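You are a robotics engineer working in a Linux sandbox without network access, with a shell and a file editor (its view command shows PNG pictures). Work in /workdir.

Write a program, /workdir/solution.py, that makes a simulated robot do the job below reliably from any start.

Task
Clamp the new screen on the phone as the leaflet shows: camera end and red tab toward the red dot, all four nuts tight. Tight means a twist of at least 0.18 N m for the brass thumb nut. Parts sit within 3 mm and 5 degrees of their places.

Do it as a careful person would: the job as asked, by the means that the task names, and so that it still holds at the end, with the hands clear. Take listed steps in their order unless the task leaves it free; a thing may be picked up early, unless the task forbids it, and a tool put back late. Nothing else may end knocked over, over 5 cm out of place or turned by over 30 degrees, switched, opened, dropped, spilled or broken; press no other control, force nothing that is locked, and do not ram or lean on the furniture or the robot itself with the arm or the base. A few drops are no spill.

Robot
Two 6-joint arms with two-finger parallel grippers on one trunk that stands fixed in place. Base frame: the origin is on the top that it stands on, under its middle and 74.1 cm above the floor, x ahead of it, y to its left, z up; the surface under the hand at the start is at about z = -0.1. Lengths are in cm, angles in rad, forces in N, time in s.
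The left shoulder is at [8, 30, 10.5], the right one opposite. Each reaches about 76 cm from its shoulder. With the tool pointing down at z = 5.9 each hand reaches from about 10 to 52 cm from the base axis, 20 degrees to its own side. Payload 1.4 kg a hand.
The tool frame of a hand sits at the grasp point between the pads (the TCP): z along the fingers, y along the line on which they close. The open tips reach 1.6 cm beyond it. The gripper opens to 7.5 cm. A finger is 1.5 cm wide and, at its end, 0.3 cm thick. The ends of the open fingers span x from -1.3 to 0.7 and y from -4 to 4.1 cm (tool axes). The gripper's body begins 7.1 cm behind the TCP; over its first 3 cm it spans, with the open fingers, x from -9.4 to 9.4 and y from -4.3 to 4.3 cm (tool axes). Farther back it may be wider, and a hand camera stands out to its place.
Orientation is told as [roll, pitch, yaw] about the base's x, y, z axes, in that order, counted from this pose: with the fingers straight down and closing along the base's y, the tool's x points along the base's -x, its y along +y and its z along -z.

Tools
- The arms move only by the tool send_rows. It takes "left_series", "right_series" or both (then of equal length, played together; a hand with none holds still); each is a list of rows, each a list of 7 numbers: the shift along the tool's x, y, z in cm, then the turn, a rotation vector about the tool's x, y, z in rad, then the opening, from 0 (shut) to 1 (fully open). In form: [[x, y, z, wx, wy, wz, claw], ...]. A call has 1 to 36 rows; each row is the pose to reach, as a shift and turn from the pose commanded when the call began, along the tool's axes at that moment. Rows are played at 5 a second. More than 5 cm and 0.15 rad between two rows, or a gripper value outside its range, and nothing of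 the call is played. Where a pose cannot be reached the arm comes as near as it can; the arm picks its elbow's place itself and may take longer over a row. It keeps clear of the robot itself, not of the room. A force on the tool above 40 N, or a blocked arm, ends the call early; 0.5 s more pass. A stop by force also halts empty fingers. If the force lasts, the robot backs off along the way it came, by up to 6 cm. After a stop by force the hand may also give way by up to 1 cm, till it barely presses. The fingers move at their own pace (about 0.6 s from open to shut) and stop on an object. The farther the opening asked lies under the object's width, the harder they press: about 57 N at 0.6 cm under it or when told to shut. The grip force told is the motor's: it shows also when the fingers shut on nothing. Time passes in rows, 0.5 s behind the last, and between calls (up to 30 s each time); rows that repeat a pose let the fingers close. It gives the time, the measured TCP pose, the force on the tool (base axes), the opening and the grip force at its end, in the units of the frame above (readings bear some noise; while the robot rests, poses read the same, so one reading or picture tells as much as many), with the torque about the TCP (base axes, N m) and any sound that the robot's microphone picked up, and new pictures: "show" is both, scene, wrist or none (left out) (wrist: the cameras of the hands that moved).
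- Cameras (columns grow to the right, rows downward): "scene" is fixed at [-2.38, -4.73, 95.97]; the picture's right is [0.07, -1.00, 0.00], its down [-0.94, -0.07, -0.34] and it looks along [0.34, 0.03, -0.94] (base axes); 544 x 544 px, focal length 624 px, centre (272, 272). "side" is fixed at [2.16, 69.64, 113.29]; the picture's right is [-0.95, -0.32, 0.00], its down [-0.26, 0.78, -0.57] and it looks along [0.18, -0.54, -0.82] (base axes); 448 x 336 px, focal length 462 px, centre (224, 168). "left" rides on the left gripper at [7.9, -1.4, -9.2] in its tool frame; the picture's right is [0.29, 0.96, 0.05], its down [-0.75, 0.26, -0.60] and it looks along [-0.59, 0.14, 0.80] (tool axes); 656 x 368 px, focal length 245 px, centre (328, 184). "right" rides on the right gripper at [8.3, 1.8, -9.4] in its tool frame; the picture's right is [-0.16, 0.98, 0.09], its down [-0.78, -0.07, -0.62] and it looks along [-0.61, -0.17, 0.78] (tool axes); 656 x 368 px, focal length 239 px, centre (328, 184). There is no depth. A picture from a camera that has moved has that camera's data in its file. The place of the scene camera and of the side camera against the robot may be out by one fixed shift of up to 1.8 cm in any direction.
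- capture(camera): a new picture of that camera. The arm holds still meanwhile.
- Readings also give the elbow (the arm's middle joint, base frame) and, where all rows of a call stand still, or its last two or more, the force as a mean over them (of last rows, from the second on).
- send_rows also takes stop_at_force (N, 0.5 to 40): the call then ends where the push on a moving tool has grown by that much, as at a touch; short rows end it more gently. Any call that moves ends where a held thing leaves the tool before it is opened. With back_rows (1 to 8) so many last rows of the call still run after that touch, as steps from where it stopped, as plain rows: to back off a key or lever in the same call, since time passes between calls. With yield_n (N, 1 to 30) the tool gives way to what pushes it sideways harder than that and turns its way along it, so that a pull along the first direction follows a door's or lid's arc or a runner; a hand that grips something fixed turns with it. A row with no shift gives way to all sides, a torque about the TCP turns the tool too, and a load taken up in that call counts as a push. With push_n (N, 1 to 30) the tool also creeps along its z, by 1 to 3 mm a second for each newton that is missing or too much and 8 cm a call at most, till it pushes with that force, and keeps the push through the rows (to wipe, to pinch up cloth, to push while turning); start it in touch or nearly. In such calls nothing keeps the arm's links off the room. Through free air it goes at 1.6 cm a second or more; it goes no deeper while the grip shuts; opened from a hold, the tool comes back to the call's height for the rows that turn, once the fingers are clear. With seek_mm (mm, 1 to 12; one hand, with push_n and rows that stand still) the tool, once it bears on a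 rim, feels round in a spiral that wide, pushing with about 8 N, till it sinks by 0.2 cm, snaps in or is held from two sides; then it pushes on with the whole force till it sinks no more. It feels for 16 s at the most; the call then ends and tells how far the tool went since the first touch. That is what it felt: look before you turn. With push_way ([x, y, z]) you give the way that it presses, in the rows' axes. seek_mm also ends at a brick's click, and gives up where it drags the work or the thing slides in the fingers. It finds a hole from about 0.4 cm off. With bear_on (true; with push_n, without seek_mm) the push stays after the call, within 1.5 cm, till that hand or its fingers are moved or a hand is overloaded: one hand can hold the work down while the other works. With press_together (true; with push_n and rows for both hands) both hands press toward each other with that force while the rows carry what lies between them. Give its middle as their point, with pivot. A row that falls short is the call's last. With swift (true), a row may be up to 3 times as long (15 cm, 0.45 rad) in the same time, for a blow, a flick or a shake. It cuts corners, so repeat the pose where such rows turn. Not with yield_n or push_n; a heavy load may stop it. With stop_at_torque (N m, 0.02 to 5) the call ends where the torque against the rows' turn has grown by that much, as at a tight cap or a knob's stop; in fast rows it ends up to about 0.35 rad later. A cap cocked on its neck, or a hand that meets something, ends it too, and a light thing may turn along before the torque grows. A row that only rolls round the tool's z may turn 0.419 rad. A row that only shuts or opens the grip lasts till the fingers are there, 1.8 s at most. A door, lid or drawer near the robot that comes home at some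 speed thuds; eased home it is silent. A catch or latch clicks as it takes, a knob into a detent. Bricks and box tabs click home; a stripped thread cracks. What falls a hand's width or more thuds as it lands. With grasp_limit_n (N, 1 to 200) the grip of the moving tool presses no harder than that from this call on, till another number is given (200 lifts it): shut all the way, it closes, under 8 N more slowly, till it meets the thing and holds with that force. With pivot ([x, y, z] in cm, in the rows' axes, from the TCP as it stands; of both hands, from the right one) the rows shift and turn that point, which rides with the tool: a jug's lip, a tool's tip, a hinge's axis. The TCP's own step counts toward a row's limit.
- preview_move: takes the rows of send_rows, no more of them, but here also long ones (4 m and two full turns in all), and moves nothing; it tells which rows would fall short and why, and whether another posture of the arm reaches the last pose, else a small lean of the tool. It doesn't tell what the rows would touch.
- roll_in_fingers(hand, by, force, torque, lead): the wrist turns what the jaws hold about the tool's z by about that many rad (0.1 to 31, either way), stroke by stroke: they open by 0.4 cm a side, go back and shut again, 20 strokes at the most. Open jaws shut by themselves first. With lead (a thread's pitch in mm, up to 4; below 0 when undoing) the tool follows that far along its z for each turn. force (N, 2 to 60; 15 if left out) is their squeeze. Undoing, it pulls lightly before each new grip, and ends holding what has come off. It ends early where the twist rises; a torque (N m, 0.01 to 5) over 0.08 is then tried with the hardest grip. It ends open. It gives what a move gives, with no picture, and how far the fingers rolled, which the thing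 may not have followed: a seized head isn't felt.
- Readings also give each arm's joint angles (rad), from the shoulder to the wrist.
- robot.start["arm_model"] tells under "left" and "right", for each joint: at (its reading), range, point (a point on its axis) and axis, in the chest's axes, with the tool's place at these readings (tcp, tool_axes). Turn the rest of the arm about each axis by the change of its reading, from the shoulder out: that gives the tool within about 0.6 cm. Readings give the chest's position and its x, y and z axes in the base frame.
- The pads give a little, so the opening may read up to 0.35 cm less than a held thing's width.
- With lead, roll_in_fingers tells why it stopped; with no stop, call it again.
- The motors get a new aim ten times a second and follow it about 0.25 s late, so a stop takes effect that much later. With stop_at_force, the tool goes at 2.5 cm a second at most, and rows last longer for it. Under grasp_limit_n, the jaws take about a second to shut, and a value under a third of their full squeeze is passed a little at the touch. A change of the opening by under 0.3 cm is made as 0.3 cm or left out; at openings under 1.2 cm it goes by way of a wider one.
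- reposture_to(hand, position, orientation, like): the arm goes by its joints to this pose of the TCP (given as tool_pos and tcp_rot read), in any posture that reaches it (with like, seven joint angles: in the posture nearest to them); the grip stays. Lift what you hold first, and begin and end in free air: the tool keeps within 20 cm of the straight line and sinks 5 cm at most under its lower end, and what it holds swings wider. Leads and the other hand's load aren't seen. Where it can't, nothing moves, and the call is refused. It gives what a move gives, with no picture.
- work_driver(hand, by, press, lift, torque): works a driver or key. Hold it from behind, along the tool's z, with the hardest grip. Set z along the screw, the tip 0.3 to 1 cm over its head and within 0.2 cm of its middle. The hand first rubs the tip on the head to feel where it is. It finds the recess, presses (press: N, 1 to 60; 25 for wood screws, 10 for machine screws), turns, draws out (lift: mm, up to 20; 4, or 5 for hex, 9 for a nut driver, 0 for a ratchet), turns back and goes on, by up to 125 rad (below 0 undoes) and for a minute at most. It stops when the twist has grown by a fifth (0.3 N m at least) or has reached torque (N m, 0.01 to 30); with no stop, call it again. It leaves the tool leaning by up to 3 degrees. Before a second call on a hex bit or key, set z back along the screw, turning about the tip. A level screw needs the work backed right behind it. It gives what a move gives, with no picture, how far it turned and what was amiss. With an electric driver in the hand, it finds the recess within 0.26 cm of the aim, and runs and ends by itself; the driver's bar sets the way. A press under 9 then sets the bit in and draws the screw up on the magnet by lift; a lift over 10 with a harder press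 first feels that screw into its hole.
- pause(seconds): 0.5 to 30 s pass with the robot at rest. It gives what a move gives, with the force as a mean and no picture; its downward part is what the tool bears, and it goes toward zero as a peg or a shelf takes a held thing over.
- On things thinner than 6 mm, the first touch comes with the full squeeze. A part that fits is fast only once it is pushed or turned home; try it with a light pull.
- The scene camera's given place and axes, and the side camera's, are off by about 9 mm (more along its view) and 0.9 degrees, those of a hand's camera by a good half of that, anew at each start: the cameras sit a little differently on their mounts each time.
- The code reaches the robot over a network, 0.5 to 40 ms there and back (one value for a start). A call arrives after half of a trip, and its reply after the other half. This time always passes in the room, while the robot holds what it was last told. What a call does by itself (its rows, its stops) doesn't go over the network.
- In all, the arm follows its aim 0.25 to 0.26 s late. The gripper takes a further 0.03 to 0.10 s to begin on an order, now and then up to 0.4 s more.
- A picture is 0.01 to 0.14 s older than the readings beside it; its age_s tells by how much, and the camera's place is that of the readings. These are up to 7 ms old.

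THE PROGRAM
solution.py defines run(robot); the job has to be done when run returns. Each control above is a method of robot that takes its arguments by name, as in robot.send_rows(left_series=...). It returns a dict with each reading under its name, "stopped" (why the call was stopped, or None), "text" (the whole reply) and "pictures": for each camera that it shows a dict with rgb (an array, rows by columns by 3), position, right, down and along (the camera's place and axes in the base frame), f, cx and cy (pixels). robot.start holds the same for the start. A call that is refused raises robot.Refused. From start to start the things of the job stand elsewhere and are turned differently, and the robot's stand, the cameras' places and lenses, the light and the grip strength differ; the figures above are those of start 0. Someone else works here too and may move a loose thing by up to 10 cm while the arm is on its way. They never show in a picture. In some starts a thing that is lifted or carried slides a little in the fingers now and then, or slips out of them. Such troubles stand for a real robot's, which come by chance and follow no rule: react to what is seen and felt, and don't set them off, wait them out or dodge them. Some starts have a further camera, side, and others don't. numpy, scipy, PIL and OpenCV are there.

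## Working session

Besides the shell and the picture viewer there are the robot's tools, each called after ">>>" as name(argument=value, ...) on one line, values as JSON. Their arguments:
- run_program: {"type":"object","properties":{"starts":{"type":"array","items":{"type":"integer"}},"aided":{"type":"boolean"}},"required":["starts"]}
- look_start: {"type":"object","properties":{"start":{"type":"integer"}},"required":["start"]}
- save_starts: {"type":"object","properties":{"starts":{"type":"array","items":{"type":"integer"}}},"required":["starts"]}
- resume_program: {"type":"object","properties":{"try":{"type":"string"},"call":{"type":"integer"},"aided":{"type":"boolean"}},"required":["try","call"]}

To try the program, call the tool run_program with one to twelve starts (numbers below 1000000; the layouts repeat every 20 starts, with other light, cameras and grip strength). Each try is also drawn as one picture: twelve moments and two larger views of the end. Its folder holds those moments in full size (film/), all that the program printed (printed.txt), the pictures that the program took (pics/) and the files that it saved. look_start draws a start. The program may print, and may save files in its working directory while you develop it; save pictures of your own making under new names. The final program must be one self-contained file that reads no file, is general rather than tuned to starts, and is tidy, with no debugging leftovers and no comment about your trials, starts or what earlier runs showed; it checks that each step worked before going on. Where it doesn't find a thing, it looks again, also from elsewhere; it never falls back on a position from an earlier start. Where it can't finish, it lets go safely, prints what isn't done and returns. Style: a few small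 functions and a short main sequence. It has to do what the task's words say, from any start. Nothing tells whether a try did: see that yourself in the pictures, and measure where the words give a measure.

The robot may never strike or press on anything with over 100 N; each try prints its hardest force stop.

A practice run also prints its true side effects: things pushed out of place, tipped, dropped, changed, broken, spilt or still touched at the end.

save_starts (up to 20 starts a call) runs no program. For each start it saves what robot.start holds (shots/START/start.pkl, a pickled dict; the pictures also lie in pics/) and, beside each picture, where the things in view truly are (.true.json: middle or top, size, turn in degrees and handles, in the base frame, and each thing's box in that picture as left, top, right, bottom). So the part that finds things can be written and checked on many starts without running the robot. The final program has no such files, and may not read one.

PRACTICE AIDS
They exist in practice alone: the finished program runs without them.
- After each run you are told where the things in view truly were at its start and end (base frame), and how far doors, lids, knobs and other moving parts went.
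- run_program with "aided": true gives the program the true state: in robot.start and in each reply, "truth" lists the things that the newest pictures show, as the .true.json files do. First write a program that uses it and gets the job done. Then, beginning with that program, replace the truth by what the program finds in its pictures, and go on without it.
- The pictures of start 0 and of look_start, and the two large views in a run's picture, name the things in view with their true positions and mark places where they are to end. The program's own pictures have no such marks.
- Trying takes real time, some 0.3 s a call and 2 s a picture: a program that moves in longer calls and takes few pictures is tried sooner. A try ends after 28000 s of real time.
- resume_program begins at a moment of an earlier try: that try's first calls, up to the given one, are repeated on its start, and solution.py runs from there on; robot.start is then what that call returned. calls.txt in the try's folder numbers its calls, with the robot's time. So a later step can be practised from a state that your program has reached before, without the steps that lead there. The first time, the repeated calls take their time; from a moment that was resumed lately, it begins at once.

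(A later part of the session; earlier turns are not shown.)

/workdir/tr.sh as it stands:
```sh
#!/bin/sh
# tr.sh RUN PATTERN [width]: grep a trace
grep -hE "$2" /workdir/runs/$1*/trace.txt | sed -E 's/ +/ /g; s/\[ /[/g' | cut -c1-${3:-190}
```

>>> run_program(starts=[54,55,56,58,59,60,44,49], aided=true)

```text
start 54: the program ran to its end; ended at 1529 s after 907 calls; force stops 0; side effects: none; picture: runs/029_start54/film.png
truly, at the start (base frame, cm): press base middle [22.4, -0.8, 2.1], turned 12.0 degrees; screenless phone middle [31.5, 23.1, 1.1], turned -166.0 degrees; red-tabbed screen middle [26.8, 33.9, 0.9], turned -179.0 degrees; orange press pad middle [47.1, 25.8, -0.2], turned -91.0 degrees; press plate middle [47.4, 3.6, 0.8], turned -177.0 degrees; white stop sleeve middle [46.4, -8.9, 0.5], turned -41.0 degrees; white stop sleeve middle [52.1, -10.8, 0.5], turned -121.0 degrees; white stop sleeve middle [22.5, -11.1, 0.5], turned 52.0 degrees; white stop sleeve middle [38.9, -20.5, 0.5], turned -67.0 degrees; brass thumb nut middle [23.8, -21.7, -0.1], turned -82.0 degrees; brass thumb nut middle [31.7, 8.9, -0.1], turned 70.0 degrees; brass thumb nut middle [29.0, -16.1, -0.1], turned 125.0 degrees; brass thumb nut middle [35.7, -13.2, -0.1], turned 42.0 degrees; green button middle [35.6, 45.7, -0.2], turned -92.0 degrees; charge gauge middle [29.0, 49.6, 0.6], turned -84.0 degrees; corner guard middle [23.3, 46.9, 0.3], turned -36.0 degrees
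truly, at the end (base frame, cm): press base middle [22.3, -0.8, 2.1], turned 12.0 degrees; screenless phone middle [22.3, -0.8, 1.6], turned 12.0 degrees; red-tabbed screen middle [22.3, -0.9, 2.0], turned 12.0 degrees; orange press pad middle [22.3, -0.8, 2.6], turned 13.0 degrees; press plate middle [22.2, -0.8, 4.7], turned -168.0 degrees; white stop sleeve middle [27.9, -4.2, 1.9], turned 11.0 degrees; white stop sleeve middle [26.1, 4.6, 1.9], turned -101.0 degrees; white stop sleeve middle [18.5, -6.2, 1.9], turned -138.0 degrees; white stop sleeve middle [16.7, 2.4, 1.9], turned -100.0 degrees; brass thumb nut middle [28.0, -4.2, 4.7], turned 22.0 degrees; brass thumb nut middle [16.7, 2.5, 4.7], turned -164.0 degrees; brass thumb nut middle [26.1, 4.5, 4.7], turned -72.0 degrees; brass thumb nut middle [18.5, -6.2, 4.7], turned -55.0 degrees; corner guard middle [23.3, 46.9, 0.3], turned -36.0 degrees; corner guard middle [25.0, 52.6, 0.3], turned -81.0 degrees; charge gauge middle [29.0, 49.6, 0.6], turned -84.0 degrees
Trying again: the left arm was stopped (stopped in row 6 (left hand): the held thing left the tool; the commanded pose is now the measured one).
Trying again: the sleeve does not lie in its seat.
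Trying again: the right arm was stopped (stopped in row 6 (right hand): the held thing left the tool; the commanded pose is now the measured one).
The screen is clamped and all four nuts are tight.

start 55: the program ran to its end; ended at 1916 s after 1239 calls; force stops 0; side effects: none; picture: runs/029_start55/film.png
truly, at the start (base frame, cm): press base middle [19.7, -0.9, 2.1], turned 92.0 degrees; screenless phone middle [21.6, 19.1, 1.2], turned 179.0 degrees; red-tabbed screen middle [19.7, 30.5, 1.0], turned -158.0 degrees; orange press pad middle [36.6, 28.1, -0.2], turned -58.0 degrees; press plate middle [37.1, -2.3, 0.8], turned 97.0 degrees; white stop sleeve middle [6.5, -13.7, 0.6], turned -44.0 degrees; white stop sleeve middle [30.5, 17.9, 0.6], turned 149.0 degrees; white stop sleeve middle [10.0, -10.5, 0.6], turned 127.0 degrees; white stop sleeve middle [12.5, -22.3, 0.6], turned 136.0 degrees; brass thumb nut middle [4.4, 7.7, -0.1], turned 160.0 degrees; brass thumb nut middle [27.5, -16.7, -0.1], turned 84.0 degrees; brass thumb nut middle [40.6, -14.4, -0.1], turned 46.0 degrees; brass thumb nut middle [30.2, -26.9, -0.1], turned -37.0 degrees; green button middle [32.5, 47.9, -0.2], turned -117.0 degrees; screen press leaflet middle [56.3, 7.1, 12.3], turned -83.0 degrees; charge gauge middle [19.4, 45.4, 0.7], turned -83.0 degrees
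truly, at the end (base frame, cm): press base middle [19.7, -1.0, 2.1], turned 92.0 degrees; screenless phone middle [19.7, -1.0, 1.6], turned 92.0 degrees; red-tabbed screen middle [19.6, -1.0, 2.0], turned 92.0 degrees; orange press pad middle [19.6, -1.1, 2.6], turned -87.0 degrees; press plate middle [19.6, -1.1, 4.6], turned 92.0 degrees; white stop sleeve middle [24.2, -5.6, 1.9], turned -131.0 degrees; white stop sleeve middle [15.1, 3.5, 1.9], turned 9.0 degrees; white stop sleeve middle [15.5, -5.9, 1.9], turned 7.0 degrees; brass thumb nut middle [15.1, 3.5, 4.7], turned 40.0 degrees; brass thumb nut middle [23.8, 3.9, 4.7], turned -75.0 degrees; brass thumb nut middle [24.2, -5.6, 4.7], turned -120.0 degrees; brass thumb nut middle [15.5, -5.9, 4.7], turned -161.0 degrees; charge gauge middle [19.4, 45.4, 0.7], turned -83.0 degrees; torch block middle [25.6, 51.8, 0.2], turned -177.0 degrees; charging board middle [18.0, 56.6, 1.2], turned -83.0 degrees; corner guard middle [13.8, 44.5, 0.4], turned -38.0 degrees
Trying again: the left arm was stopped (stopped in row 20 (left hand): the held thing left the tool; the commanded pose is now the measured one).
Trying again: the screen is not held well.
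Trying again: the sleeve is not where it was.
Trying again: the sleeve does not lie in its seat.
The screen is clamped and all four nuts are tight.

start 56: the program ran to its end; ended at 1045 s after 821 calls; force stops 0; side effects: pb guard was pushed out of place; picture: runs/029_start56/film.png
truly, at the start (base frame, cm): press base middle [27.0, 7.2, 2.1], turned -88.0 degrees; screenless phone middle [27.3, 22.1, 1.1], turned -175.0 degrees; red-tabbed screen middle [25.6, 32.6, 0.9], turned -148.0 degrees; orange press pad middle [38.0, 33.7, -0.3], turned -96.0 degrees; press plate middle [41.8, 9.6, 0.8], turned -90.0 degrees; white stop sleeve middle [13.9, 2.3, 0.5], turned 145.0 degrees; white stop sleeve middle [42.0, 23.4, 0.5], turned 2.0 degrees; white stop sleeve middle [27.8, -10.1, 0.5], turned -7.0 degrees; white stop sleeve middle [33.1, -8.4, 0.5], turned 109.0 degrees; brass thumb nut middle [35.7, -12.9, -0.1], turned 146.0 degrees; brass thumb nut middle [12.7, 15.5, -0.1], turned 106.0 degrees; brass thumb nut middle [27.6, -16.5, -0.1], turned -159.0 degrees; brass thumb nut middle [19.0, -20.5, -0.1], turned 87.0 degrees; green button middle [31.0, 47.3, -0.3], turned -44.0 degrees; charge gauge middle [25.3, 47.9, 0.7], turned -85.0 degrees; torch block middle [28.6, 53.2, 0.1], turned -160.0 degrees
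truly, at the end (base frame, cm): press base middle [27.0, 7.2, 2.1], turned -88.0 degrees; screenless phone middle [27.0, 7.2, 1.6], turned -89.0 degrees; red-tabbed screen middle [27.0, 7.2, 2.0], turned -88.0 degrees; orange press pad middle [26.9, 7.3, 2.7], turned 91.0 degrees; press plate middle [41.8, 9.8, 0.8], turned -90.0 degrees; white stop sleeve middle [31.5, 12.2, 1.9], turned -177.0 degrees; white stop sleeve middle [22.4, 12.0, 1.9], turned 70.0 degrees; white stop sleeve middle [34.8, 7.6, -0.1], turned 25.0 degrees; white stop sleeve middle [22.6, 2.2, 1.9], turned 135.0 degrees; brass thumb nut middle [35.7, -12.9, -0.1], turned 146.0 degrees; brass thumb nut middle [12.7, 15.5, -0.1], turned 106.0 degrees; brass thumb nut middle [27.6, -16.5, -0.1], turned -159.0 degrees; brass thumb nut middle [19.0, -20.5, -0.1], turned 87.0 degrees; charge gauge middle [25.3, 47.9, 0.7], turned -85.0 degrees; corner guard middle [20.4, 51.4, 0.2], turned -71.0 degrees; red fuse middle [24.8, 53.5, 0.7], turned -85.0 degrees
Trying again: the sleeve does not lie in its seat.
Trying again: the sleeve does not lie in its seat.
Trying again: the sleeve does not lie in its seat.
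Trying again: the sleeve does not go in.
Trying again: the sleeve lies on another face.
Trying again: the lying sleeve is not where it was.
Trying again: the lying sleeve is not held well.
Trying again: the lying sleeve is not held well.
Trying again: the lying sleeve lies on another face.
Trying again: the sleeve is not where it was.
Trying again: the lying sleeve is not where it was.
Trying again: the lying sleeve lies on another face.
Trying again: the sleeve is not where it was.
Trying again: the lying sleeve is not where it was.
Trying again: the lying sleeve is not where it was.
Trying again: the lying sleeve lies on another face.
Trying again: the sleeve does not go in.
Trying again: the sleeve does not go in.
Trying again: the sleeve does not go in.
Trying again: the sleeve does not lie in its seat.
Not done: the sleeve does not lie in its seat.

start 58: the program ran to its end; ended at 1704 s after 1039 calls; force stops 0; side effects: none; picture: runs/029_start58/film.png
truly, at the start (base frame, cm): press base middle [31.7, 10.4, 2.9], turned -87.0 degrees; screenless phone middle [29.5, 28.5, 1.8], turned 180.0 degrees; red-tabbed screen middle [26.7, 37.2, 1.6], turned 174.0 degrees; orange press pad middle [43.9, 37.4, 0.5], turned -47.0 degrees; press plate middle [47.1, 12.6, 1.6], turned 92.0 degrees; white stop sleeve middle [21.7, 11.2, 1.3], turned 65.0 degrees; white stop sleeve middle [16.1, 22.7, 1.3], turned -25.0 degrees; white stop sleeve middle [34.8, -8.7, 1.3], turned 52.0 degrees; white stop sleeve middle [38.5, -19.6, 1.3], turned -98.0 degrees; brass thumb nut middle [17.8, -1.1, 0.6], turned 98.0 degrees; brass thumb nut middle [47.6, -16.3, 0.6], turned 176.0 degrees; brass thumb nut middle [19.9, -9.7, 0.6], turned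 -83.0 degrees; brass thumb nut middle [35.8, -13.8, 0.6], turned -7.0 degrees; green button middle [41.0, 52.0, 0.4], turned -51.0 degrees; screen press leaflet middle [64.5, 14.2, 12.5], turned -84.0 degrees; torch block middle [33.7, 57.8, 0.8], turned 149.0 degrees
truly, at the end (base frame, cm): press base middle [31.6, 10.5, 2.9], turned -87.0 degrees; screenless phone middle [31.6, 10.5, 2.4], turned -87.0 degrees; red-tabbed screen middle [31.6, 10.5, 2.9], turned -87.0 degrees; orange press pad middle [31.8, 10.4, 3.5], turned -87.0 degrees; press plate middle [31.5, 10.5, 5.7], turned 93.0 degrees; white stop sleeve middle [26.6, 15.4, 2.7], turned 159.0 degrees; white stop sleeve middle [36.0, 15.9, 2.7], turned -152.0 degrees; white stop sleeve middle [36.5, 5.6, 2.7], turned 49.0 degrees; brass thumb nut middle [26.6, 15.4, 5.7], turned 8.0 degrees; brass thumb nut middle [27.2, 5.1, 5.7], turned 66.0 degrees; brass thumb nut middle [36.6, 5.6, 5.7], turned -175.0 degrees; brass thumb nut middle [36.0, 15.9, 5.7], turned 149.0 degrees; corner guard middle [22.8, 52.0, 1.0], turned -109.0 degrees; charge gauge middle [28.4, 53.7, 1.3], turned -84.0 degrees; torch block middle [33.7, 57.8, 0.8], turned 149.0 degrees; green button middle [41.0, 52.0, 0.4], turned -51.0 degrees
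Trying again: the sleeve is not where it was.
Trying again: the right arm was stopped (stopped in row 6 (right hand): the held thing left the tool; the commanded pose is now the measured one).
Trying again: the nut lies on another face.
Trying again: the nut on its rim lies on another face.
The screen is clamped and all four nuts are tight.

start 59: the program ran to its end; ended at 1519 s after 868 calls; force stops 0; side effects: none; picture: runs/029_start59/film.png
truly, at the start (base frame, cm): press base middle [22.6, 9.9, 2.6], turned -92.0 degrees; screenless phone middle [21.0, 25.5, 1.5], turned -178.0 degrees; red-tabbed screen middle [22.2, 34.7, 1.3], turned 167.0 degrees; orange press pad middle [37.6, 26.8, 0.2], turned -65.0 degrees; press plate middle [36.9, 8.7, 1.3], turned -98.0 degrees; white stop sleeve middle [23.1, -9.3, 1.0], turned 68.0 degrees; white stop sleeve middle [12.3, -9.4, 1.0], turned 97.0 degrees; white stop sleeve middle [10.1, 6.2, 1.0], turned -10.0 degrees; white stop sleeve middle [7.3, -7.2, 1.0], turned -166.0 degrees; brass thumb nut middle [29.5, -4.2, 0.3], turned -138.0 degrees; brass thumb nut middle [13.8, -5.2, 0.3], turned 97.0 degrees; brass thumb nut middle [20.8, -3.8, 0.3], turned -164.0 degrees; brass thumb nut middle [34.5, -7.0, 0.3], turned 161.0 degrees; green button middle [34.4, 45.0, 0.2], turned -77.0 degrees; torch block middle [37.3, 53.1, 0.4], turned -165.0 degrees; screen press leaflet middle [54.8, 6.8, 12.2], turned -93.0 degrees
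truly, at the end (base frame, cm): press base middle [22.6, 9.9, 2.6], turned -92.0 degrees; screenless phone middle [22.6, 10.0, 2.1], turned -92.0 degrees; red-tabbed screen middle [22.6, 9.9, 2.6], turned -92.0 degrees; orange press pad middle [22.7, 10.1, 3.2], turned -92.0 degrees; press plate middle [22.5, 9.9, 5.4], turned -92.0 degrees; white stop sleeve middle [27.0, 4.7, 2.4], turned 4.0 degrees; white stop sleeve middle [27.4, 14.9, 2.4], turned -19.0 degrees; white stop sleeve middle [18.1, 15.2, 2.4], turned 70.0 degrees; white stop sleeve middle [17.7, 4.9, 2.4], turned -45.0 degrees; brass thumb nut middle [27.1, 4.7, 5.4], turned 116.0 degrees; brass thumb nut middle [27.4, 14.9, 5.4], turned 19.0 degrees; brass thumb nut middle [18.1, 15.2, 5.4], turned 99.0 degrees; brass thumb nut middle [17.7, 5.0, 5.4], turned 73.0 degrees; corner guard middle [12.4, 50.7, 0.7], turned -110.0 degrees; green button middle [34.4, 45.0, 0.2], turned -77.0 degrees; charging board middle [25.7, 62.1, 1.5], turned -93.0 degrees
Trying again: the sleeve is not where it was.
Trying again: the nut does not go in.
Trying again: the left arm was stopped (stopped in row 25 (left hand): the held thing left the tool; the commanded pose is now the measured one).
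Trying again: the left arm was stopped (stopped in row 28 (left hand): the held thing left the tool; the commanded pose is now the measured one).
Trying again: the left arm was stopped (stopped in row 15 (left hand): the held thing left the tool; the commanded pose is now the measured one).
The screen is clamped and all four nuts are tight.

start 60: the program ran to its end; ended at 1756 s after 1048 calls; force stops 0; side effects: none; picture: runs/029_start60/film.png
truly, at the start (base frame, cm): press base middle [24.8, 5.1, 2.5], turned -131.0 degrees; screenless phone middle [24.7, 23.9, 1.7], turned -179.0 degrees; red-tabbed screen middle [22.8, 32.3, 1.5], turned -166.0 degrees; orange press pad middle [42.3, 21.8, 0.3], turned -59.0 degrees; press plate middle [43.1, 4.3, 1.3], turned -94.0 degrees; white stop sleeve middle [19.5, -18.3, 1.1], turned 99.0 degrees; white stop sleeve middle [36.3, -24.1, 1.1], turned 125.0 degrees; white stop sleeve middle [27.9, -14.1, 1.1], turned -25.0 degrees; white stop sleeve middle [49.7, -13.3, 1.1], turned 177.0 degrees; brass thumb nut middle [36.5, -11.2, 0.5], turned 141.0 degrees; brass thumb nut middle [44.7, -13.9, 0.5], turned 37.0 degrees; brass thumb nut middle [61.8, -15.3, 0.5], turned 41.0 degrees; brass thumb nut middle [44.7, -9.6, 0.5], turned 28.0 degrees; screen press leaflet middle [60.7, 11.3, 12.9], turned -77.0 degrees; corner guard middle [8.4, 47.3, 0.9], turned -50.0 degrees
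truly, at the end (base frame, cm): press base middle [24.8, 5.1, 2.5], turned -131.0 degrees; screenless phone middle [24.8, 5.1, 2.0], turned -131.0 degrees; red-tabbed screen middle [24.8, 5.1, 2.5], turned -131.0 degrees; orange press pad middle [24.8, 4.9, 3.1], turned -131.0 degrees; press plate middle [24.9, 5.1, 5.0], turned -131.0 degrees; white stop sleeve middle [24.6, 11.3, 2.3], turned 33.0 degrees; white stop sleeve middle [31.1, 5.7, 2.3], turned -110.0 degrees; white stop sleeve middle [25.0, -1.2, 2.3], turned 67.0 degrees; white stop sleeve middle [18.6, 4.4, 2.3], turned 60.0 degrees; brass thumb nut middle [18.5, 4.3, 5.1], turned -56.0 degrees; brass thumb nut middle [24.6, 11.4, 5.1], turned 91.0 degrees; brass thumb nut middle [31.1, 5.8, 5.1], turned -133.0 degrees; brass thumb nut middle [25.0, -1.2, 5.1], turned 155.0 degrees; corner guard middle [8.4, 47.3, 0.9], turned -50.0 degrees; power bank shell middle [13.0, 78.1, 1.8], turned -78.0 degrees
Trying again: the phone is not where it was.
Trying again: the nut is not held well.
Trying again: the nut is not held well.
Trying again: the nut is not held well.
The screen is clamped and all four nuts are tight.

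start 44: the program ran to its end; ended at 2126 s after 1422 calls; force stops 0; side effects: none; picture: runs/029_start44/film.png
truly, at the start (base frame, cm): press base middle [18.8, 11.7, 1.9], turned 155.0 degrees; screenless phone middle [26.7, 25.3, 1.0], turned 172.0 degrees; red-tabbed screen middle [27.3, 34.0, 0.8], turned 164.0 degrees; orange press pad middle [36.6, 28.0, -0.3], turned -92.0 degrees; press plate middle [40.6, 6.9, 0.7], turned -93.0 degrees; white stop sleeve middle [32.8, -0.5, 0.4], turned -89.0 degrees; white stop sleeve middle [15.4, -8.2, 0.4], turned 61.0 degrees; white stop sleeve middle [28.5, -9.2, 0.4], turned -157.0 degrees; white stop sleeve middle [22.3, -10.5, 0.4], turned 89.0 degrees; brass thumb nut middle [30.2, -16.6, -0.2], turned -91.0 degrees; brass thumb nut middle [38.5, -5.9, -0.2], turned 18.0 degrees; brass thumb nut middle [27.2, -4.9, -0.2], turned 44.0 degrees; brass thumb nut middle [33.8, -11.7, -0.2], turned 31.0 degrees; green button middle [35.7, 45.5, -0.3], turned -91.0 degrees; torch block middle [36.4, 50.6, 0.0], turned 144.0 degrees; screen press leaflet middle [57.4, 6.8, 12.4], turned -93.0 degrees
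truly, at the end (base frame, cm): press base middle [18.8, 11.7, 1.9], turned 154.0 degrees; screenless phone middle [18.8, 11.7, 1.4], turned 154.0 degrees; red-tabbed screen middle [18.8, 11.7, 1.8], turned 154.0 degrees; orange press pad middle [18.7, 11.8, 2.4], turned -26.0 degrees; press plate middle [18.8, 11.8, 4.4], turned -26.0 degrees; white stop sleeve middle [12.8, 9.8, 1.7], turned -112.0 degrees; white stop sleeve middle [24.8, 13.6, 1.7], turned 167.0 degrees; white stop sleeve middle [21.2, 5.8, 1.7], turned 156.0 degrees; white stop sleeve middle [16.5, 17.5, 1.7], turned 81.0 degrees; brass thumb nut middle [12.8, 9.9, 4.4], turned -9.0 degrees; brass thumb nut middle [21.1, 5.8, 4.4], turned 109.0 degrees; brass thumb nut middle [24.9, 13.6, 4.4], turned -179.0 degrees; brass thumb nut middle [16.5, 17.6, 4.4], turned -126.0 degrees; corner guard middle [24.1, 47.4, 0.2], turned -92.0 degrees; corner guard middle [22.4, 53.3, 0.2], turned -151.0 degrees; charge gauge middle [27.9, 51.4, 0.5], turned -93.0 degrees
Trying again: the left arm was stopped (stopped in row 8 (left hand): the held thing left the tool; the commanded pose is now the measured one).
Trying again: the screen does not lie in its seat.
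Trying again: the sleeve does not go in.
Trying again: the sleeve does not lie in its seat.
Trying again: the nut does not go in.
Trying again: the nut is not held well.
Trying again: the nut is not held well.
The screen is clamped and all four nuts are tight.

start 49: the program ran to its end; ended at 1503 s after 872 calls; force stops 0; side effects: none; picture: runs/029_start49/film.png
truly, at the start (base frame, cm): press base middle [26.0, 14.0, 2.8], turned -78.0 degrees; screenless phone middle [22.3, 32.7, 1.6], turned -161.0 degrees; red-tabbed screen middle [18.7, 42.5, 1.4], turned -175.0 degrees; orange press pad middle [33.4, 43.1, 0.3], turned -90.0 degrees; press plate middle [40.4, 18.9, 1.5], turned -78.0 degrees; white stop sleeve middle [14.3, -9.5, 1.2], turned 15.0 degrees; white stop sleeve middle [43.5, 3.3, 1.2], turned 138.0 degrees; white stop sleeve middle [32.4, -14.5, 1.2], turned -86.0 degrees; white stop sleeve middle [14.5, 0.7, 1.2], turned -175.0 degrees; brass thumb nut middle [11.0, 16.0, 0.5], turned 170.0 degrees; brass thumb nut middle [10.2, -14.3, 0.5], turned -98.0 degrees; brass thumb nut middle [35.6, -0.8, 0.5], turned -41.0 degrees; brass thumb nut middle [28.3, -10.9, 0.5], turned -176.0 degrees; screen press leaflet middle [57.2, 22.5, 13.0], turned -78.0 degrees; charge gauge middle [17.1, 57.7, 1.1], turned -78.0 degrees; lamp lens middle [32.4, 66.7, 0.3], turned -108.0 degrees
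truly, at the end (base frame, cm): press base middle [26.0, 14.0, 2.8], turned -78.0 degrees; screenless phone middle [26.0, 14.0, 2.3], turned -79.0 degrees; red-tabbed screen middle [26.0, 14.0, 2.8], turned -78.0 degrees; orange press pad middle [25.9, 14.0, 3.5], turned -78.0 degrees; press plate middle [25.9, 13.9, 5.7], turned -79.0 degrees; white stop sleeve middle [22.2, 7.8, 2.6], turned -92.0 degrees; white stop sleeve middle [20.1, 18.2, 2.6], turned 147.0 degrees; white stop sleeve middle [31.9, 9.7, 2.6], turned 60.0 degrees; white stop sleeve middle [29.8, 20.1, 2.6], turned -118.0 degrees; brass thumb nut middle [31.9, 9.7, 5.8], turned 69.0 degrees; brass thumb nut middle [22.3, 7.7, 5.8], turned 75.0 degrees; brass thumb nut middle [20.1, 18.2, 5.8], turned 53.0 degrees; brass thumb nut middle [29.7, 20.2, 5.8], turned -123.0 degrees; charge gauge middle [17.1, 57.7, 1.1], turned -78.0 degrees; green button middle [22.1, 59.8, 0.3], turned -31.0 degrees; corner guard middle [11.4, 58.2, 0.8], turned -74.0 degrees
Trying again: the sleeve does not lie in its seat.
Trying again: the left arm was stopped (stopped in row 27 (left hand): the held thing left the tool; the commanded pose is now the measured one).
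Trying again: the left arm was stopped (stopped in row 24 (left hand): the held thing left the tool; the commanded pose is now the measured one).
Trying again: the left arm was stopped (stopped in row 25 (left hand): the held thing left the tool; the commanded pose is now the measured one).
The screen is clamped and all four nuts are tight.
```

```bash
cd /workdir; ./tr.sh 029_start56 'PLAN|DIP|sink|SEATED|TROUBLE|laid|see |held|detour' 190 | sed -n '22,130p'
```

```text
[74 118s] detour -0.25 1.5 [array([33.62, 34.59, 10.44])]
[81 130s] laid 0.466
[84 133s] PLAN screen 1.989 right 0 ([16.0, -6.0], 26, -1.6) ([26.8, 7.5], 43, 0.6) (0, 0, 1.3)
[84 133s] detour -0.977 1.5 [array([33.47, 24.58, 10.44])]
[87 143s] see screen 0.924 116 [0.92] [1.66 -2.65 -4.97 -1.36 -5.39 -1.01] [([16.2, -5.8, -0.6], 153.0, 0)]
[89 145s] see screen 0.93 127 [0.93] [0.78 -0.05 -0.05 -0.76 2.39 4.22] [([16.2, -5.8, -0.6], 153.0, 0)]
[93 150s] held 0.957 111 [0.17 -0.14 0.13 1.81 -2.83 -6.09] 5.882 [([16.0, -6.2, 2.1], 153.0, 1)]
[95 155s] held 0.82 104 [-0.39 0. -0.2 -1.9 -1.63 -0.59] 5.882 [([27.0, 7.1, 4.5], -89.0, 0)]
[97 156s] held 0.819 95 [0.6 -0.07 0.06 7.5 4.44 0.79] 5.883 [([27.1, 7.2, 3.1], -89.0, 1)]
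[106 165s] DIP [-0.96 0.35 -0.87 3.13 14.95 6.23]
[109 168s] sink 0.17 0.904
[112 170s] SEATED screen 0.757 111 [-0.1 0.26 0.16] 0.008 [([27.1, 7.2, 2.0], -89.0, 0)]
[113 170s] PLAN pad 1.394 left 0 ([37.1, 33.5], 31, 1.4) ([26.8, 7.5], 31, -0.7) (0, 0, 1.55)
[114 175s] detour -0.838 1.5 [array([33.83, 33.11, 10.43])]
[116 181s] see pad 0.981 137 [0.98] [11.28 2.38 -6.69 5.86 -19.01 15.77] [([38.0, 33.7, -0.3], -96.0, 0)]
[118 183s] see pad 0.972 113 [0.97] [0.04 -0.28 -0.6 2.11 -2.53 0.53] [([38.0, 33.7, -0.3], -96.0, 0)]
[122 188s] held 0.809 85 [-0.59 -0.09 5.04 -0.28 0.46 -0.44] 5.627 [([37.7, 33.7, 2.5], -96.0, 1)]
[124 194s] held 0.805 84 [0.03 -0.02 0.06 0.93 1.1 0.78] 5.627 [([27.1, 7.5, 4.7], 93.0, 0)]
[126 196s] held 0.86 87 [-0.03 0. -0. -1.31 -0.33 -0.01] 5.629 [([27.3, 7.1, 3.5], 92.0, 1)]
[130 200s] DIP [-0.44 -1.59 -0.69 -12.23 -4.14 0.37]
[132 202s] sink 0.122 0.309
[135 205s] SEATED pad 0.902 118 [-0.98 -1.1 0.73] 0.002 [([26.9, 7.3, 2.7], 91.0, 0)]
[136 205s] PLAN sleeve 0.137 left 0 ([13.8, 2.1], 29, 0.1) ([31.1, 12.7], 31, 1.4) (-5.029, 4.623, 0)
[138 209s] see sleeve 0.943 86 [0.94, 0.47] [0.15 -0.44 3.25 -0.77 -7.12 0. ] [([13.9, 2.3, 0.5], 145.0, 0)]
[140 211s] see sleeve 0.895 83 [0.9, 0.57] [-0.68 -0.94 0.82 -2.82 -6.04 0. ] [([13.9, 2.3, 0.5], 145.0, 0)]
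[152 223s] held 0.61 31 [0.25 -0.05 0. -0.4 0.32 0. ] 1.387 [([13.8, 2.5, 2.9], 145.0, 1)]
[154 228s] held 0.53 27 [-0.93 -0.01 -0. -0.05 -0.6 -0. ] 1.347 [([31.2, 12.2, 8.1], -110.0, 1)]
[156 230s] held 0.599 30 [-0.04 -0.01 -0. -0.17 -0.17 0. ] 1.348 [([31.6, 12.1, 6.6], -109.0, 2)]
[160 234s] DIP [-0.23 0.72 -2.62 -3.78 1.19 -54.55]
[166 240s] sink 0.781 2.5
[174 248s] SEATED sleeve 0.774 73 [-0.53 -0.83 26.09] 0.001 [([31.4, 12.4, 4.5], -112.0, 0)]
[174 248s] TROUBLE the sleeve does not lie in its seat
[176 252s] PLAN sleeve 0.172 left 0 ([30.9, 12.8], 30, -0.1) ([31.0, 12.8], 30, -1.3) (-5.029, 4.623, 0)
[178 258s] see sleeve 0.874 80 [0.87, 0.46] [-0.42 0.06 1.54 -1.67 -3.7 -0. ] [([31.4, 12.4, 4.5], -112.0, 0)]
[180 260s] see sleeve 0.871 81 [0.87, 0.4] [-0.15 -0.28 0.02 -4.86 -2.2 0. ] [([31.4, 12.4, 4.5], -112.0, 0)]
[193 274s] held 0.627 32 [0.8 -0.24 -0. -0.02 -0.99 -0. ] 1.349 [([31.3, 12.4, 6.9], -112.0, 1)]
[195 277s] held 0.35 19 [-0.19 0.2 -0. -0.05 -0.42 -0. ] 1.349 [([31.3, 12.3, 7.3], -177.0, 1)]
[197 278s] held 0.326 19 [0.13 0.01 -0. 0.22 -0.85 0. ] 1.348 [([31.5, 12.2, 6.6], -177.0, 1)]
[198 280s] DIP [0.01 -0.22 -5.16 -16.4 3.76 1.45]
[203 285s] sink -0.07 2.501
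[211 294s] SEATED sleeve 0.376 38 [0.07 0.11 0.52] 0.004 [([31.5, 12.2, 1.9], -177.0, 0)]
[212 294s] PLAN sleeve 0.476 right 0 ([33.1, -8.3], 35, 0.1) ([22.5, 2.5], 36, -1.4) (5.029, -4.623, 0)
[215 304s] see sleeve 0.955 86 [0.96, 0.49] [-1.09 2.83 0.71 -1.98 0.91 -0. ] [([33.1, -8.4, 0.5], 109.0, 0)]
[217 306s] see sleeve 0.928 85 [0.93, 0.32] [-0.26 0.8 0.36 -3.75 0.53 0. ] [([33.1, -8.4, 0.5], 109.0, 0)]
[229 318s] held 0.507 24 [-0.16 0.13 0. 0.01 0.21 0. ] 1.348 [([32.8, -8.6, 2.9], 110.0, 1)]
[231 322s] held 0.443 20 [-0.03 -0.04 0. 0.02 0.83 -0. ] 1.348 [([23.1, 1.9, 7.5], 45.0, 1)]
[233 323s] held 0.478 22 [-0.02 0. 0. -0.07 0.69 0. ] 1.347 [([22.8, 2.1, 6.4], 45.0, 0)]
[239 329s] DIP [0.03 -0.82 -3.09 -5.21 5.37 21.69]
[244 334s] sink 0.938 2.505
[252 343s] SEATED sleeve 0.9 79 [0.78 -0.38 27.19] 0.0 [([22.6, 2.0, 4.5], 47.0, 0)]
[252 343s] TROUBLE the sleeve does not lie in its seat
[254 347s] PLAN sleeve 0.254 left 0 ([22.2, 2.5], 32, -0.1) ([22.3, 2.5], 32, 1.5) (5.029, -4.623, 0)
[254 347s] detour -1.105 1.5 [array([33.93, 28.06, 10.39])]
[256 353s] see sleeve 0.845 81 [0.85, 0.47] [1.92 0.44 1.84 -3.71 -3.8 0. ] [([22.6, 2.0, 4.5], 47.0, 0)]
[258 355s] see sleeve 0.893 82 [0.89, 0.45] [-0.44 -0.21 0.31 -4.11 -3.23 0. ] [([22.6, 2.0, 4.5], 47.0, 0)]
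[270 367s] held 0.649 27 [0.53 0.17 0. -0.64 1.54 0. ] 1.357 [([22.7, 2.1, 6.9], 47.0, 1)]
[272 371s] held 0.422 19 [-0.03 0.02 0. -0.28 0.83 0. ] 1.357 [([22.2, 2.3, 7.4], 135.0, 1)]
[274 372s] held 0.327 17 [-0.17 -0.11 0. -0.16 0.38 0. ] 1.356 [([22.5, 1.9, 6.9], 135.0, 1)]
[280 379s] DIP [0.02 0.81 -2.83 7.82 0.91 -53.13]
[285 384s] sink 0.065 2.508
[293 393s] SEATED sleeve 0.59 66 [-0.3 -0.16 0.12] 0.003 [([22.6, 2.2, 1.9], 135.0, 0)]
[294 393s] PLAN sleeve 0.478 right 0 ([27.8, -10.1], 30, 0.0) ([31.3, 3.0], 42, 1.5) (5.029, 4.623, 0)
[294 393s] detour -0.803 1.5 [array([33.93, 28.09, 10.42])]
[297 402s] see sleeve 0.971 87 [0.97, 0.53] [0.06 3.96 0.75 0.65 6.14 -0. ] [([27.8, -10.1, 0.5], -7.0, 0)]
[299 404s] see sleeve 0.954 85 [0.95, 0.45] [-0.19 -0.08 0.03 1.65 4.64 -0. ] [([27.8, -10.1, 0.5], -7.0, 0)]
[312 418s] held 0.496 27 [0.36 0.22 0. -0.03 0.51 0. ] 1.397 [([27.5, -10.3, 3.1], -8.0, 1)]
[314 422s] held 0.393 21 [0.55 -0.07 0. 0.08 0.57 -0. ] 1.397 [([31.6, 2.4, 8.4], 84.0, 1)]
[316 424s] held 0.372 19 [0.04 0.01 0. 0.11 0.28 0. ] 1.396 [([31.7, 2.4, 6.6], 84.0, 1)]
[324 432s] DIP [0.05 0.09 -0.39 -3.68 -8.41 -14.09]
[329 437s] sink 0.855 2.511
[337 446s] SEATED sleeve 0.594 64 [1.06 -0.64 26.27] 0.006 [([31.7, 2.3, 4.5], 68.0, 0)]
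[337 446s] TROUBLE the sleeve does not lie in its seat
[339 451s] PLAN sleeve 0.409 left 0 ([31.3, 2.8], 37, 0.1) ([21.8, 12.4], 24, -1.5) (-5.029, -4.623, 0)
[341 457s] see sleeve 0.85 80 [0.85, 0.53] [-1.68 -0.12 0.59 7.32 0.67 -0. ] [([31.7, 2.3, 4.5], 68.0, 0)]
[343 459s] see sleeve 0.839 80 [0.84, 0.47] [0.24 -1. 0.03 5.36 -0.74 -0. ] [([31.7, 2.3, 4.5], 68.0, 0)]
[357 473s] held 0.243 11 [0.32 0.84 0. -0.56 0.3 0. ] 1.344 [([31.7, 2.3, 7.3], 67.0, 1)]
[359 477s] held 0.223 13 [-0.27 -0.1 -0. 0.11 -0.27 -0. ] 1.344 [([22.5, 12.3, 8.2], -20.0, 1)]
[361 478s] held 0.315 15 [-0.08 0.02 -0. 0.01 -0.14 -0. ] 1.344 [([22.6, 12.3, 7.3], -20.0, 1)]
[367 485s] DIP [0.17 -1.71 -4.75 -19.9 4.43 21.34]
[369 487s] sink 2.041 2.513
[371 488s] held 0.315 15 [-0.01 0.01 0. 0.01 -0.08 -0. ] 1.344 [([22.5, 12.6, 8.0], -21.0, 1)]
[373 490s] held 0.315 15 [-0. 0.01 0. 0.02 -0.08 -0. ] 1.344 [([22.7, 12.2, 7.7], -21.0, 1)]
[377 494s] DIP [-0.3 -1.57 -4.19 -23.74 24.15 52.24]
[379 497s] sink 2.07 2.513
[381 498s] held 0.256 14 [0.03 -0.02 0. 0.04 -0.06 0. ] 1.344 [([22.5, 12.6, 7.9], -21.0, 1)]
[383 499s] held 0.315 15 [-0.03 0.01 0. 0.02 -0.1 -0. ] 1.344 [([22.6, 12.1, 7.6], -21.0, 1)]
[392 509s] DIP [1.11 -2.4 -4.32 -27.09 -2.35 46.23]
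[394 511s] sink 2.077 2.513
[396 512s] held 0.223 13 [0.03 -0.06 0. 0.06 -0.06 0. ] 1.344 [([22.4, 12.4, 7.9], -21.0, 1)]
[398 514s] held 0.276 15 [-0. -0.03 0. 0.04 -0.08 -0. ] 1.344 [([22.7, 12.2, 7.7], -22.0, 1)]
[406 522s] DIP [0.56 -1.03 -4.57 -23.33 5.98 -6.5 ]
[408 524s] sink 2.033 2.513
[409 526s] TROUBLE the sleeve does not go in
[415 535s] laid 1.315
[419 542s] PLAN sleeve 0.411 left 0 ([31.2, 2.8], 37, 0.1) ([21.9, 12.4], 24, 1.3) (-5.029, -4.623, 0)
[421 547s] see sleeve 0.517 51 [0.12, 0.52] [-2.84 -13.39 1.38 -2.27 0.84 2397.9 ] [([34.7, 6.8, -0.1], 40.0, 90)]
[421 547s] TROUBLE the sleeve lies on another face
[424 552s] PLAN lying sleeve 11.369 right 0.68 ([30.1, 2.0], 40, 0.7) ([42.9, -5.3], 44, -2.1) None
[426 558s] see lying sleeve 0.331 37 [0.14, 0.33] [16.18 16.47 -4.18 -0.45 2.68 -69.95] [([22.6, 2.2, 1.9], 135.0, 0)]
[426 558s] TROUBLE the lying sleeve is not where it was
[428 562s] PLAN sleeve 0.567 left 0 ([41.5, 23.6], 36, -0.6) ([21.9, 12.4], 24, 1.3) (-5.029, -4.623, 0)
[430 568s] see sleeve 0.955 86 [0.95, 0.45] [-6.71 0.65 0.33 8.22 4.65 -0. ] [([42.0, 23.4, 0.5], 2.0, 0)]
[432 570s] see sleeve 0.878 81 [0.88, 0.53] [-0.89 0.87 0.2 8.18 8.53 -0. ] [([42.0, 23.4, 0.5], 2.0, 0)]
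[445 583s] held 0.555 29 [0.61 0.3 0. -0.46 1. -0. ] 1.415 [([41.9, 23.4, 2.7], 3.0, 2)]
[447 587s] held 0.488 23 [-0.14 0.01 0. -0.1 0.82 -0. ] 1.415 [([22.4, 12.1, 7.9], 72.0, 2)]
[449 588s] held 0.362 20 [0.01 -0.03 0. -0.35 0.74 -0. ] 1.415 [([22.5, 11.9, 6.8], 72.0, 2)]
[453 593s] DIP [-0.78 0.13 -3.63 3.23 15.54 -35.03]
[459 599s] sink 0.78 2.517
[467 608s] SEATED sleeve 0.524 56 [0.48 0.07 -0.54] 0.007 [([22.4, 12.0, 1.9], 70.0, 0)]
```

```bash
cd /workdir && for s in 54 55 58 59 60 44 49; do echo == $s; ./tr.sh 029_start$s 'TWISTS|TROUBLE' 130; done
```

```text
== 54
[58 87s] TROUBLE the left arm was stopped (stopped in row 6 (left hand): the held thing left the tool; the commanded pose is now t
[188 244s] TROUBLE the sleeve does not lie in its seat
[487 608s] TROUBLE the right arm was stopped (stopped in row 6 (right hand): the held thing left the tool; the commanded pose is n
[599 836s] TWISTS 16 [0.09, 0.09, 0.15, 0.2, 0.28, 0.38, 0.48] 2.13
[664 1015s] TWISTS 5 [0.03, 0.18, 0.25, 0.29, 0.47] 2.16
[726 1186s] TWISTS 2 [0.09, 0.44] 2.19
[851 1430s] TWISTS 12 [0.09, 0.12, 0.11, 0.21, 0.28, 0.38, 0.5] 2.13
[867 1453s] TWISTS 3 [0.05, -0.01, 0.44] 2.13
[882 1481s] TWISTS 5 [0.04, 0.3, 0.1, -0.08, 0.41] 2.13
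[893 1502s] TWISTS 2 [0.04, 0.46] 2.16
[904 1522s] TWISTS 2 [0.04, 0.5] 2.25
== 55
[58 92s] TROUBLE the left arm was stopped (stopped in row 20 (left hand): the held thing left the tool; the commanded pose is now 
[73 116s] TROUBLE the screen is not held well
[288 371s] TROUBLE the sleeve is not where it was
[330 419s] TROUBLE the sleeve does not lie in its seat
[696 970s] TWISTS 29 [0.09, 0.11, 0.11, 0.18, 0.25, 0.34, 0.42] 2.12
[854 1255s] TWISTS 30 [0.06, 0.12, 0.15, 0.16, 0.24, 0.36, 0.47] 2.12
[1023 1548s] TWISTS 31 [0.07, 0.08, 0.1, 0.12, 0.24, 0.31, 0.42] 2.08
[1180 1829s] TWISTS 24 [0.14, 0.17, 0.32, 0.25, 0.06, 0.3, 0.45] 2.08
[1196 1853s] TWISTS 5 [0.03, 0.36, 0.2, 0.06, 0.45] 2.08
[1211 1878s] TWISTS 2 [0.06, 0.52] 2.2
[1223 1892s] TWISTS 2 [0.07, 0.47] 2.12
[1236 1907s] TWISTS 2 [0.02, 0.53] 2.2
== 58
[207 283s] TROUBLE the sleeve is not where it was
[338 435s] TROUBLE the right arm was stopped (stopped in row 6 (right hand): the held thing left the tool; the commanded pose is n
[417 548s] TROUBLE the nut lies on another face
[451 601s] TROUBLE the nut on its rim lies on another face
[628 929s] TWISTS 13 [0.06, 0.06, 0.05, 0.13, 0.2, 0.3, 0.43] 2.3
[736 1152s] TWISTS 13 [0.06, 0.1, 0.08, 0.12, 0.16, 0.26, 0.39] 2.27
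[872 1410s] TWISTS 2 [0.02, 0.39] 2.27
[985 1636s] TWISTS 16 [0.01, 0.06, 0.08, 0.12, 0.23, 0.38, 0.51] 2.3
[996 1652s] TWISTS 2 [0.05, 0.48] 2.34
[1009 1666s] TWISTS 2 [0.07, 0.45] 2.32
[1022 1680s] TWISTS 2 [0.03, 0.42] 2.29
[1036 1697s] TWISTS 4 [0.05, 0.19, 0.06, 0.4] 2.27
== 59
[177 268s] TROUBLE the sleeve is not where it was
[368 513s] TROUBLE the nut does not go in
[570 873s] TROUBLE the left arm was stopped (stopped in row 25 (left hand): the held thing left the tool; the commanded pose is no
[586 899s] TWISTS 3 [0.03, 0.37, 0.5] 2.28
[649 1060s] TROUBLE the left arm was stopped (stopped in row 28 (left hand): the held thing left the tool; the commanded pose is n
[666 1088s] TWISTS 5 [0.05, 0.2, 0.06, 0.23, 0.43] 2.24
[732 1257s] TWISTS 5 [0.04, 0.29, 0.1, 0.14, 0.42] 2.24
[795 1422s] TROUBLE the left arm was stopped (stopped in row 15 (left hand): the held thing left the tool; the commanded pose is n
[811 1448s] TWISTS 2 [0.04, 0.43] 2.41
[822 1460s] TWISTS 3 [0.0, 0.03, 0.51] 2.28
[838 1480s] TWISTS 6 [0.07, 0.32, 0.13, -0.01, 0.34, 0.56] 2.24
[855 1499s] TWISTS 6 [0.04, 0.33, 0.14, -0.04, 0.33, 0.57] 2.24
[865 1511s] TWISTS 2 [0.05, 0.51] 2.38
== 60
[23 41s] TROUBLE the phone is not where it was
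[344 451s] TROUBLE the nut is not held well
[403 556s] TROUBLE the nut is not held well
[449 638s] TROUBLE the nut is not held well
[653 1020s] TWISTS 18 [0.1, 0.09, 0.14, 0.14, 0.22, 0.31, 0.44] 2.07
[768 1241s] TWISTS 19 [0.09, 0.12, 0.13, 0.21, 0.32, 0.38, 0.48] 2.07
[880 1456s] TWISTS 19 [0.03, 0.11, 0.17, 0.23, 0.31, 0.38, 0.52] 2.07
[994 1671s] TWISTS 18 [0.08, 0.07, 0.09, 0.14, 0.24, 0.32, 0.43] 2.07
[1008 1699s] TWISTS 2 [0.05, 0.47] 2.16
[1021 1721s] TWISTS 2 [0.1, 0.57] 2.12
[1034 1736s] TWISTS 2 [0.07, 0.53] 2.12
[1045 1748s] TWISTS 2 [0.06, 0.49] 2.16
== 44
[66 95s] TROUBLE the left arm was stopped (stopped in row 8 (left hand): the held thing left the tool; the commanded pose is now t
[93 128s] TROUBLE the screen does not lie in its seat
[294 364s] TROUBLE the sleeve does not go in
[388 475s] TROUBLE the sleeve does not lie in its seat
[534 657s] TROUBLE the nut does not go in
[602 751s] TROUBLE the nut is not held well
[621 783s] TROUBLE the nut is not held well
[851 1174s] TWISTS 15 [0.1, 0.1, 0.09, 0.15, 0.25, 0.33, 0.41] 2.07
[1027 1475s] TWISTS 7 [0.05, 0.09, 0.07, 0.17, 0.24, 0.32, 0.39] 2.07
[1206 1773s] TWISTS 9 [0.1, 0.09, 0.17, 0.2, 0.25, 0.33, 0.45] 2.07
[1371 2056s] TWISTS 24 [0.09, 0.06, 0.06, 0.06, 0.19, 0.28, 0.39] 2.07
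[1384 2072s] TWISTS 3 [0.03, 0.12, 0.45] 2.07
[1394 2087s] TWISTS 2 [0.01, 0.45] 2.11
[1405 2100s] TWISTS 3 [0.07, 0.06, 0.43] 2.07
[1419 2116s] TWISTS 2 [0.05, 0.45] 2.18
== 49
[260 352s] TROUBLE the sleeve does not lie in its seat
[561 832s] TROUBLE the left arm was stopped (stopped in row 27 (left hand): the held thing left the tool; the commanded pose is no
[581 862s] TWISTS 5 [0.06, 0.34, 0.14, 0.19, 0.4] 2.38
[656 1043s] TWISTS 3 [0.03, 0.36, 0.5] 2.52
[725 1219s] TROUBLE the left arm was stopped (stopped in row 24 (left hand): the held thing left the tool; the commanded pose is n
[741 1243s] TWISTS 2 [0.0, 0.42] 2.39
[808 1416s] TROUBLE the left arm was stopped (stopped in row 25 (left hand): the held thing left the tool; the commanded pose is n
[822 1440s] TWISTS 2 [0.05, 0.39] 2.39
[835 1455s] TWISTS 2 [0.05, 0.4] 2.54
[847 1469s] TWISTS 2 [0.05, 0.55] 2.39
[859 1483s] TWISTS 3 [0.05, 0.34, 0.55] 2.4
[869 1495s] TWISTS 2 [0.01, 0.4] 2.4
```

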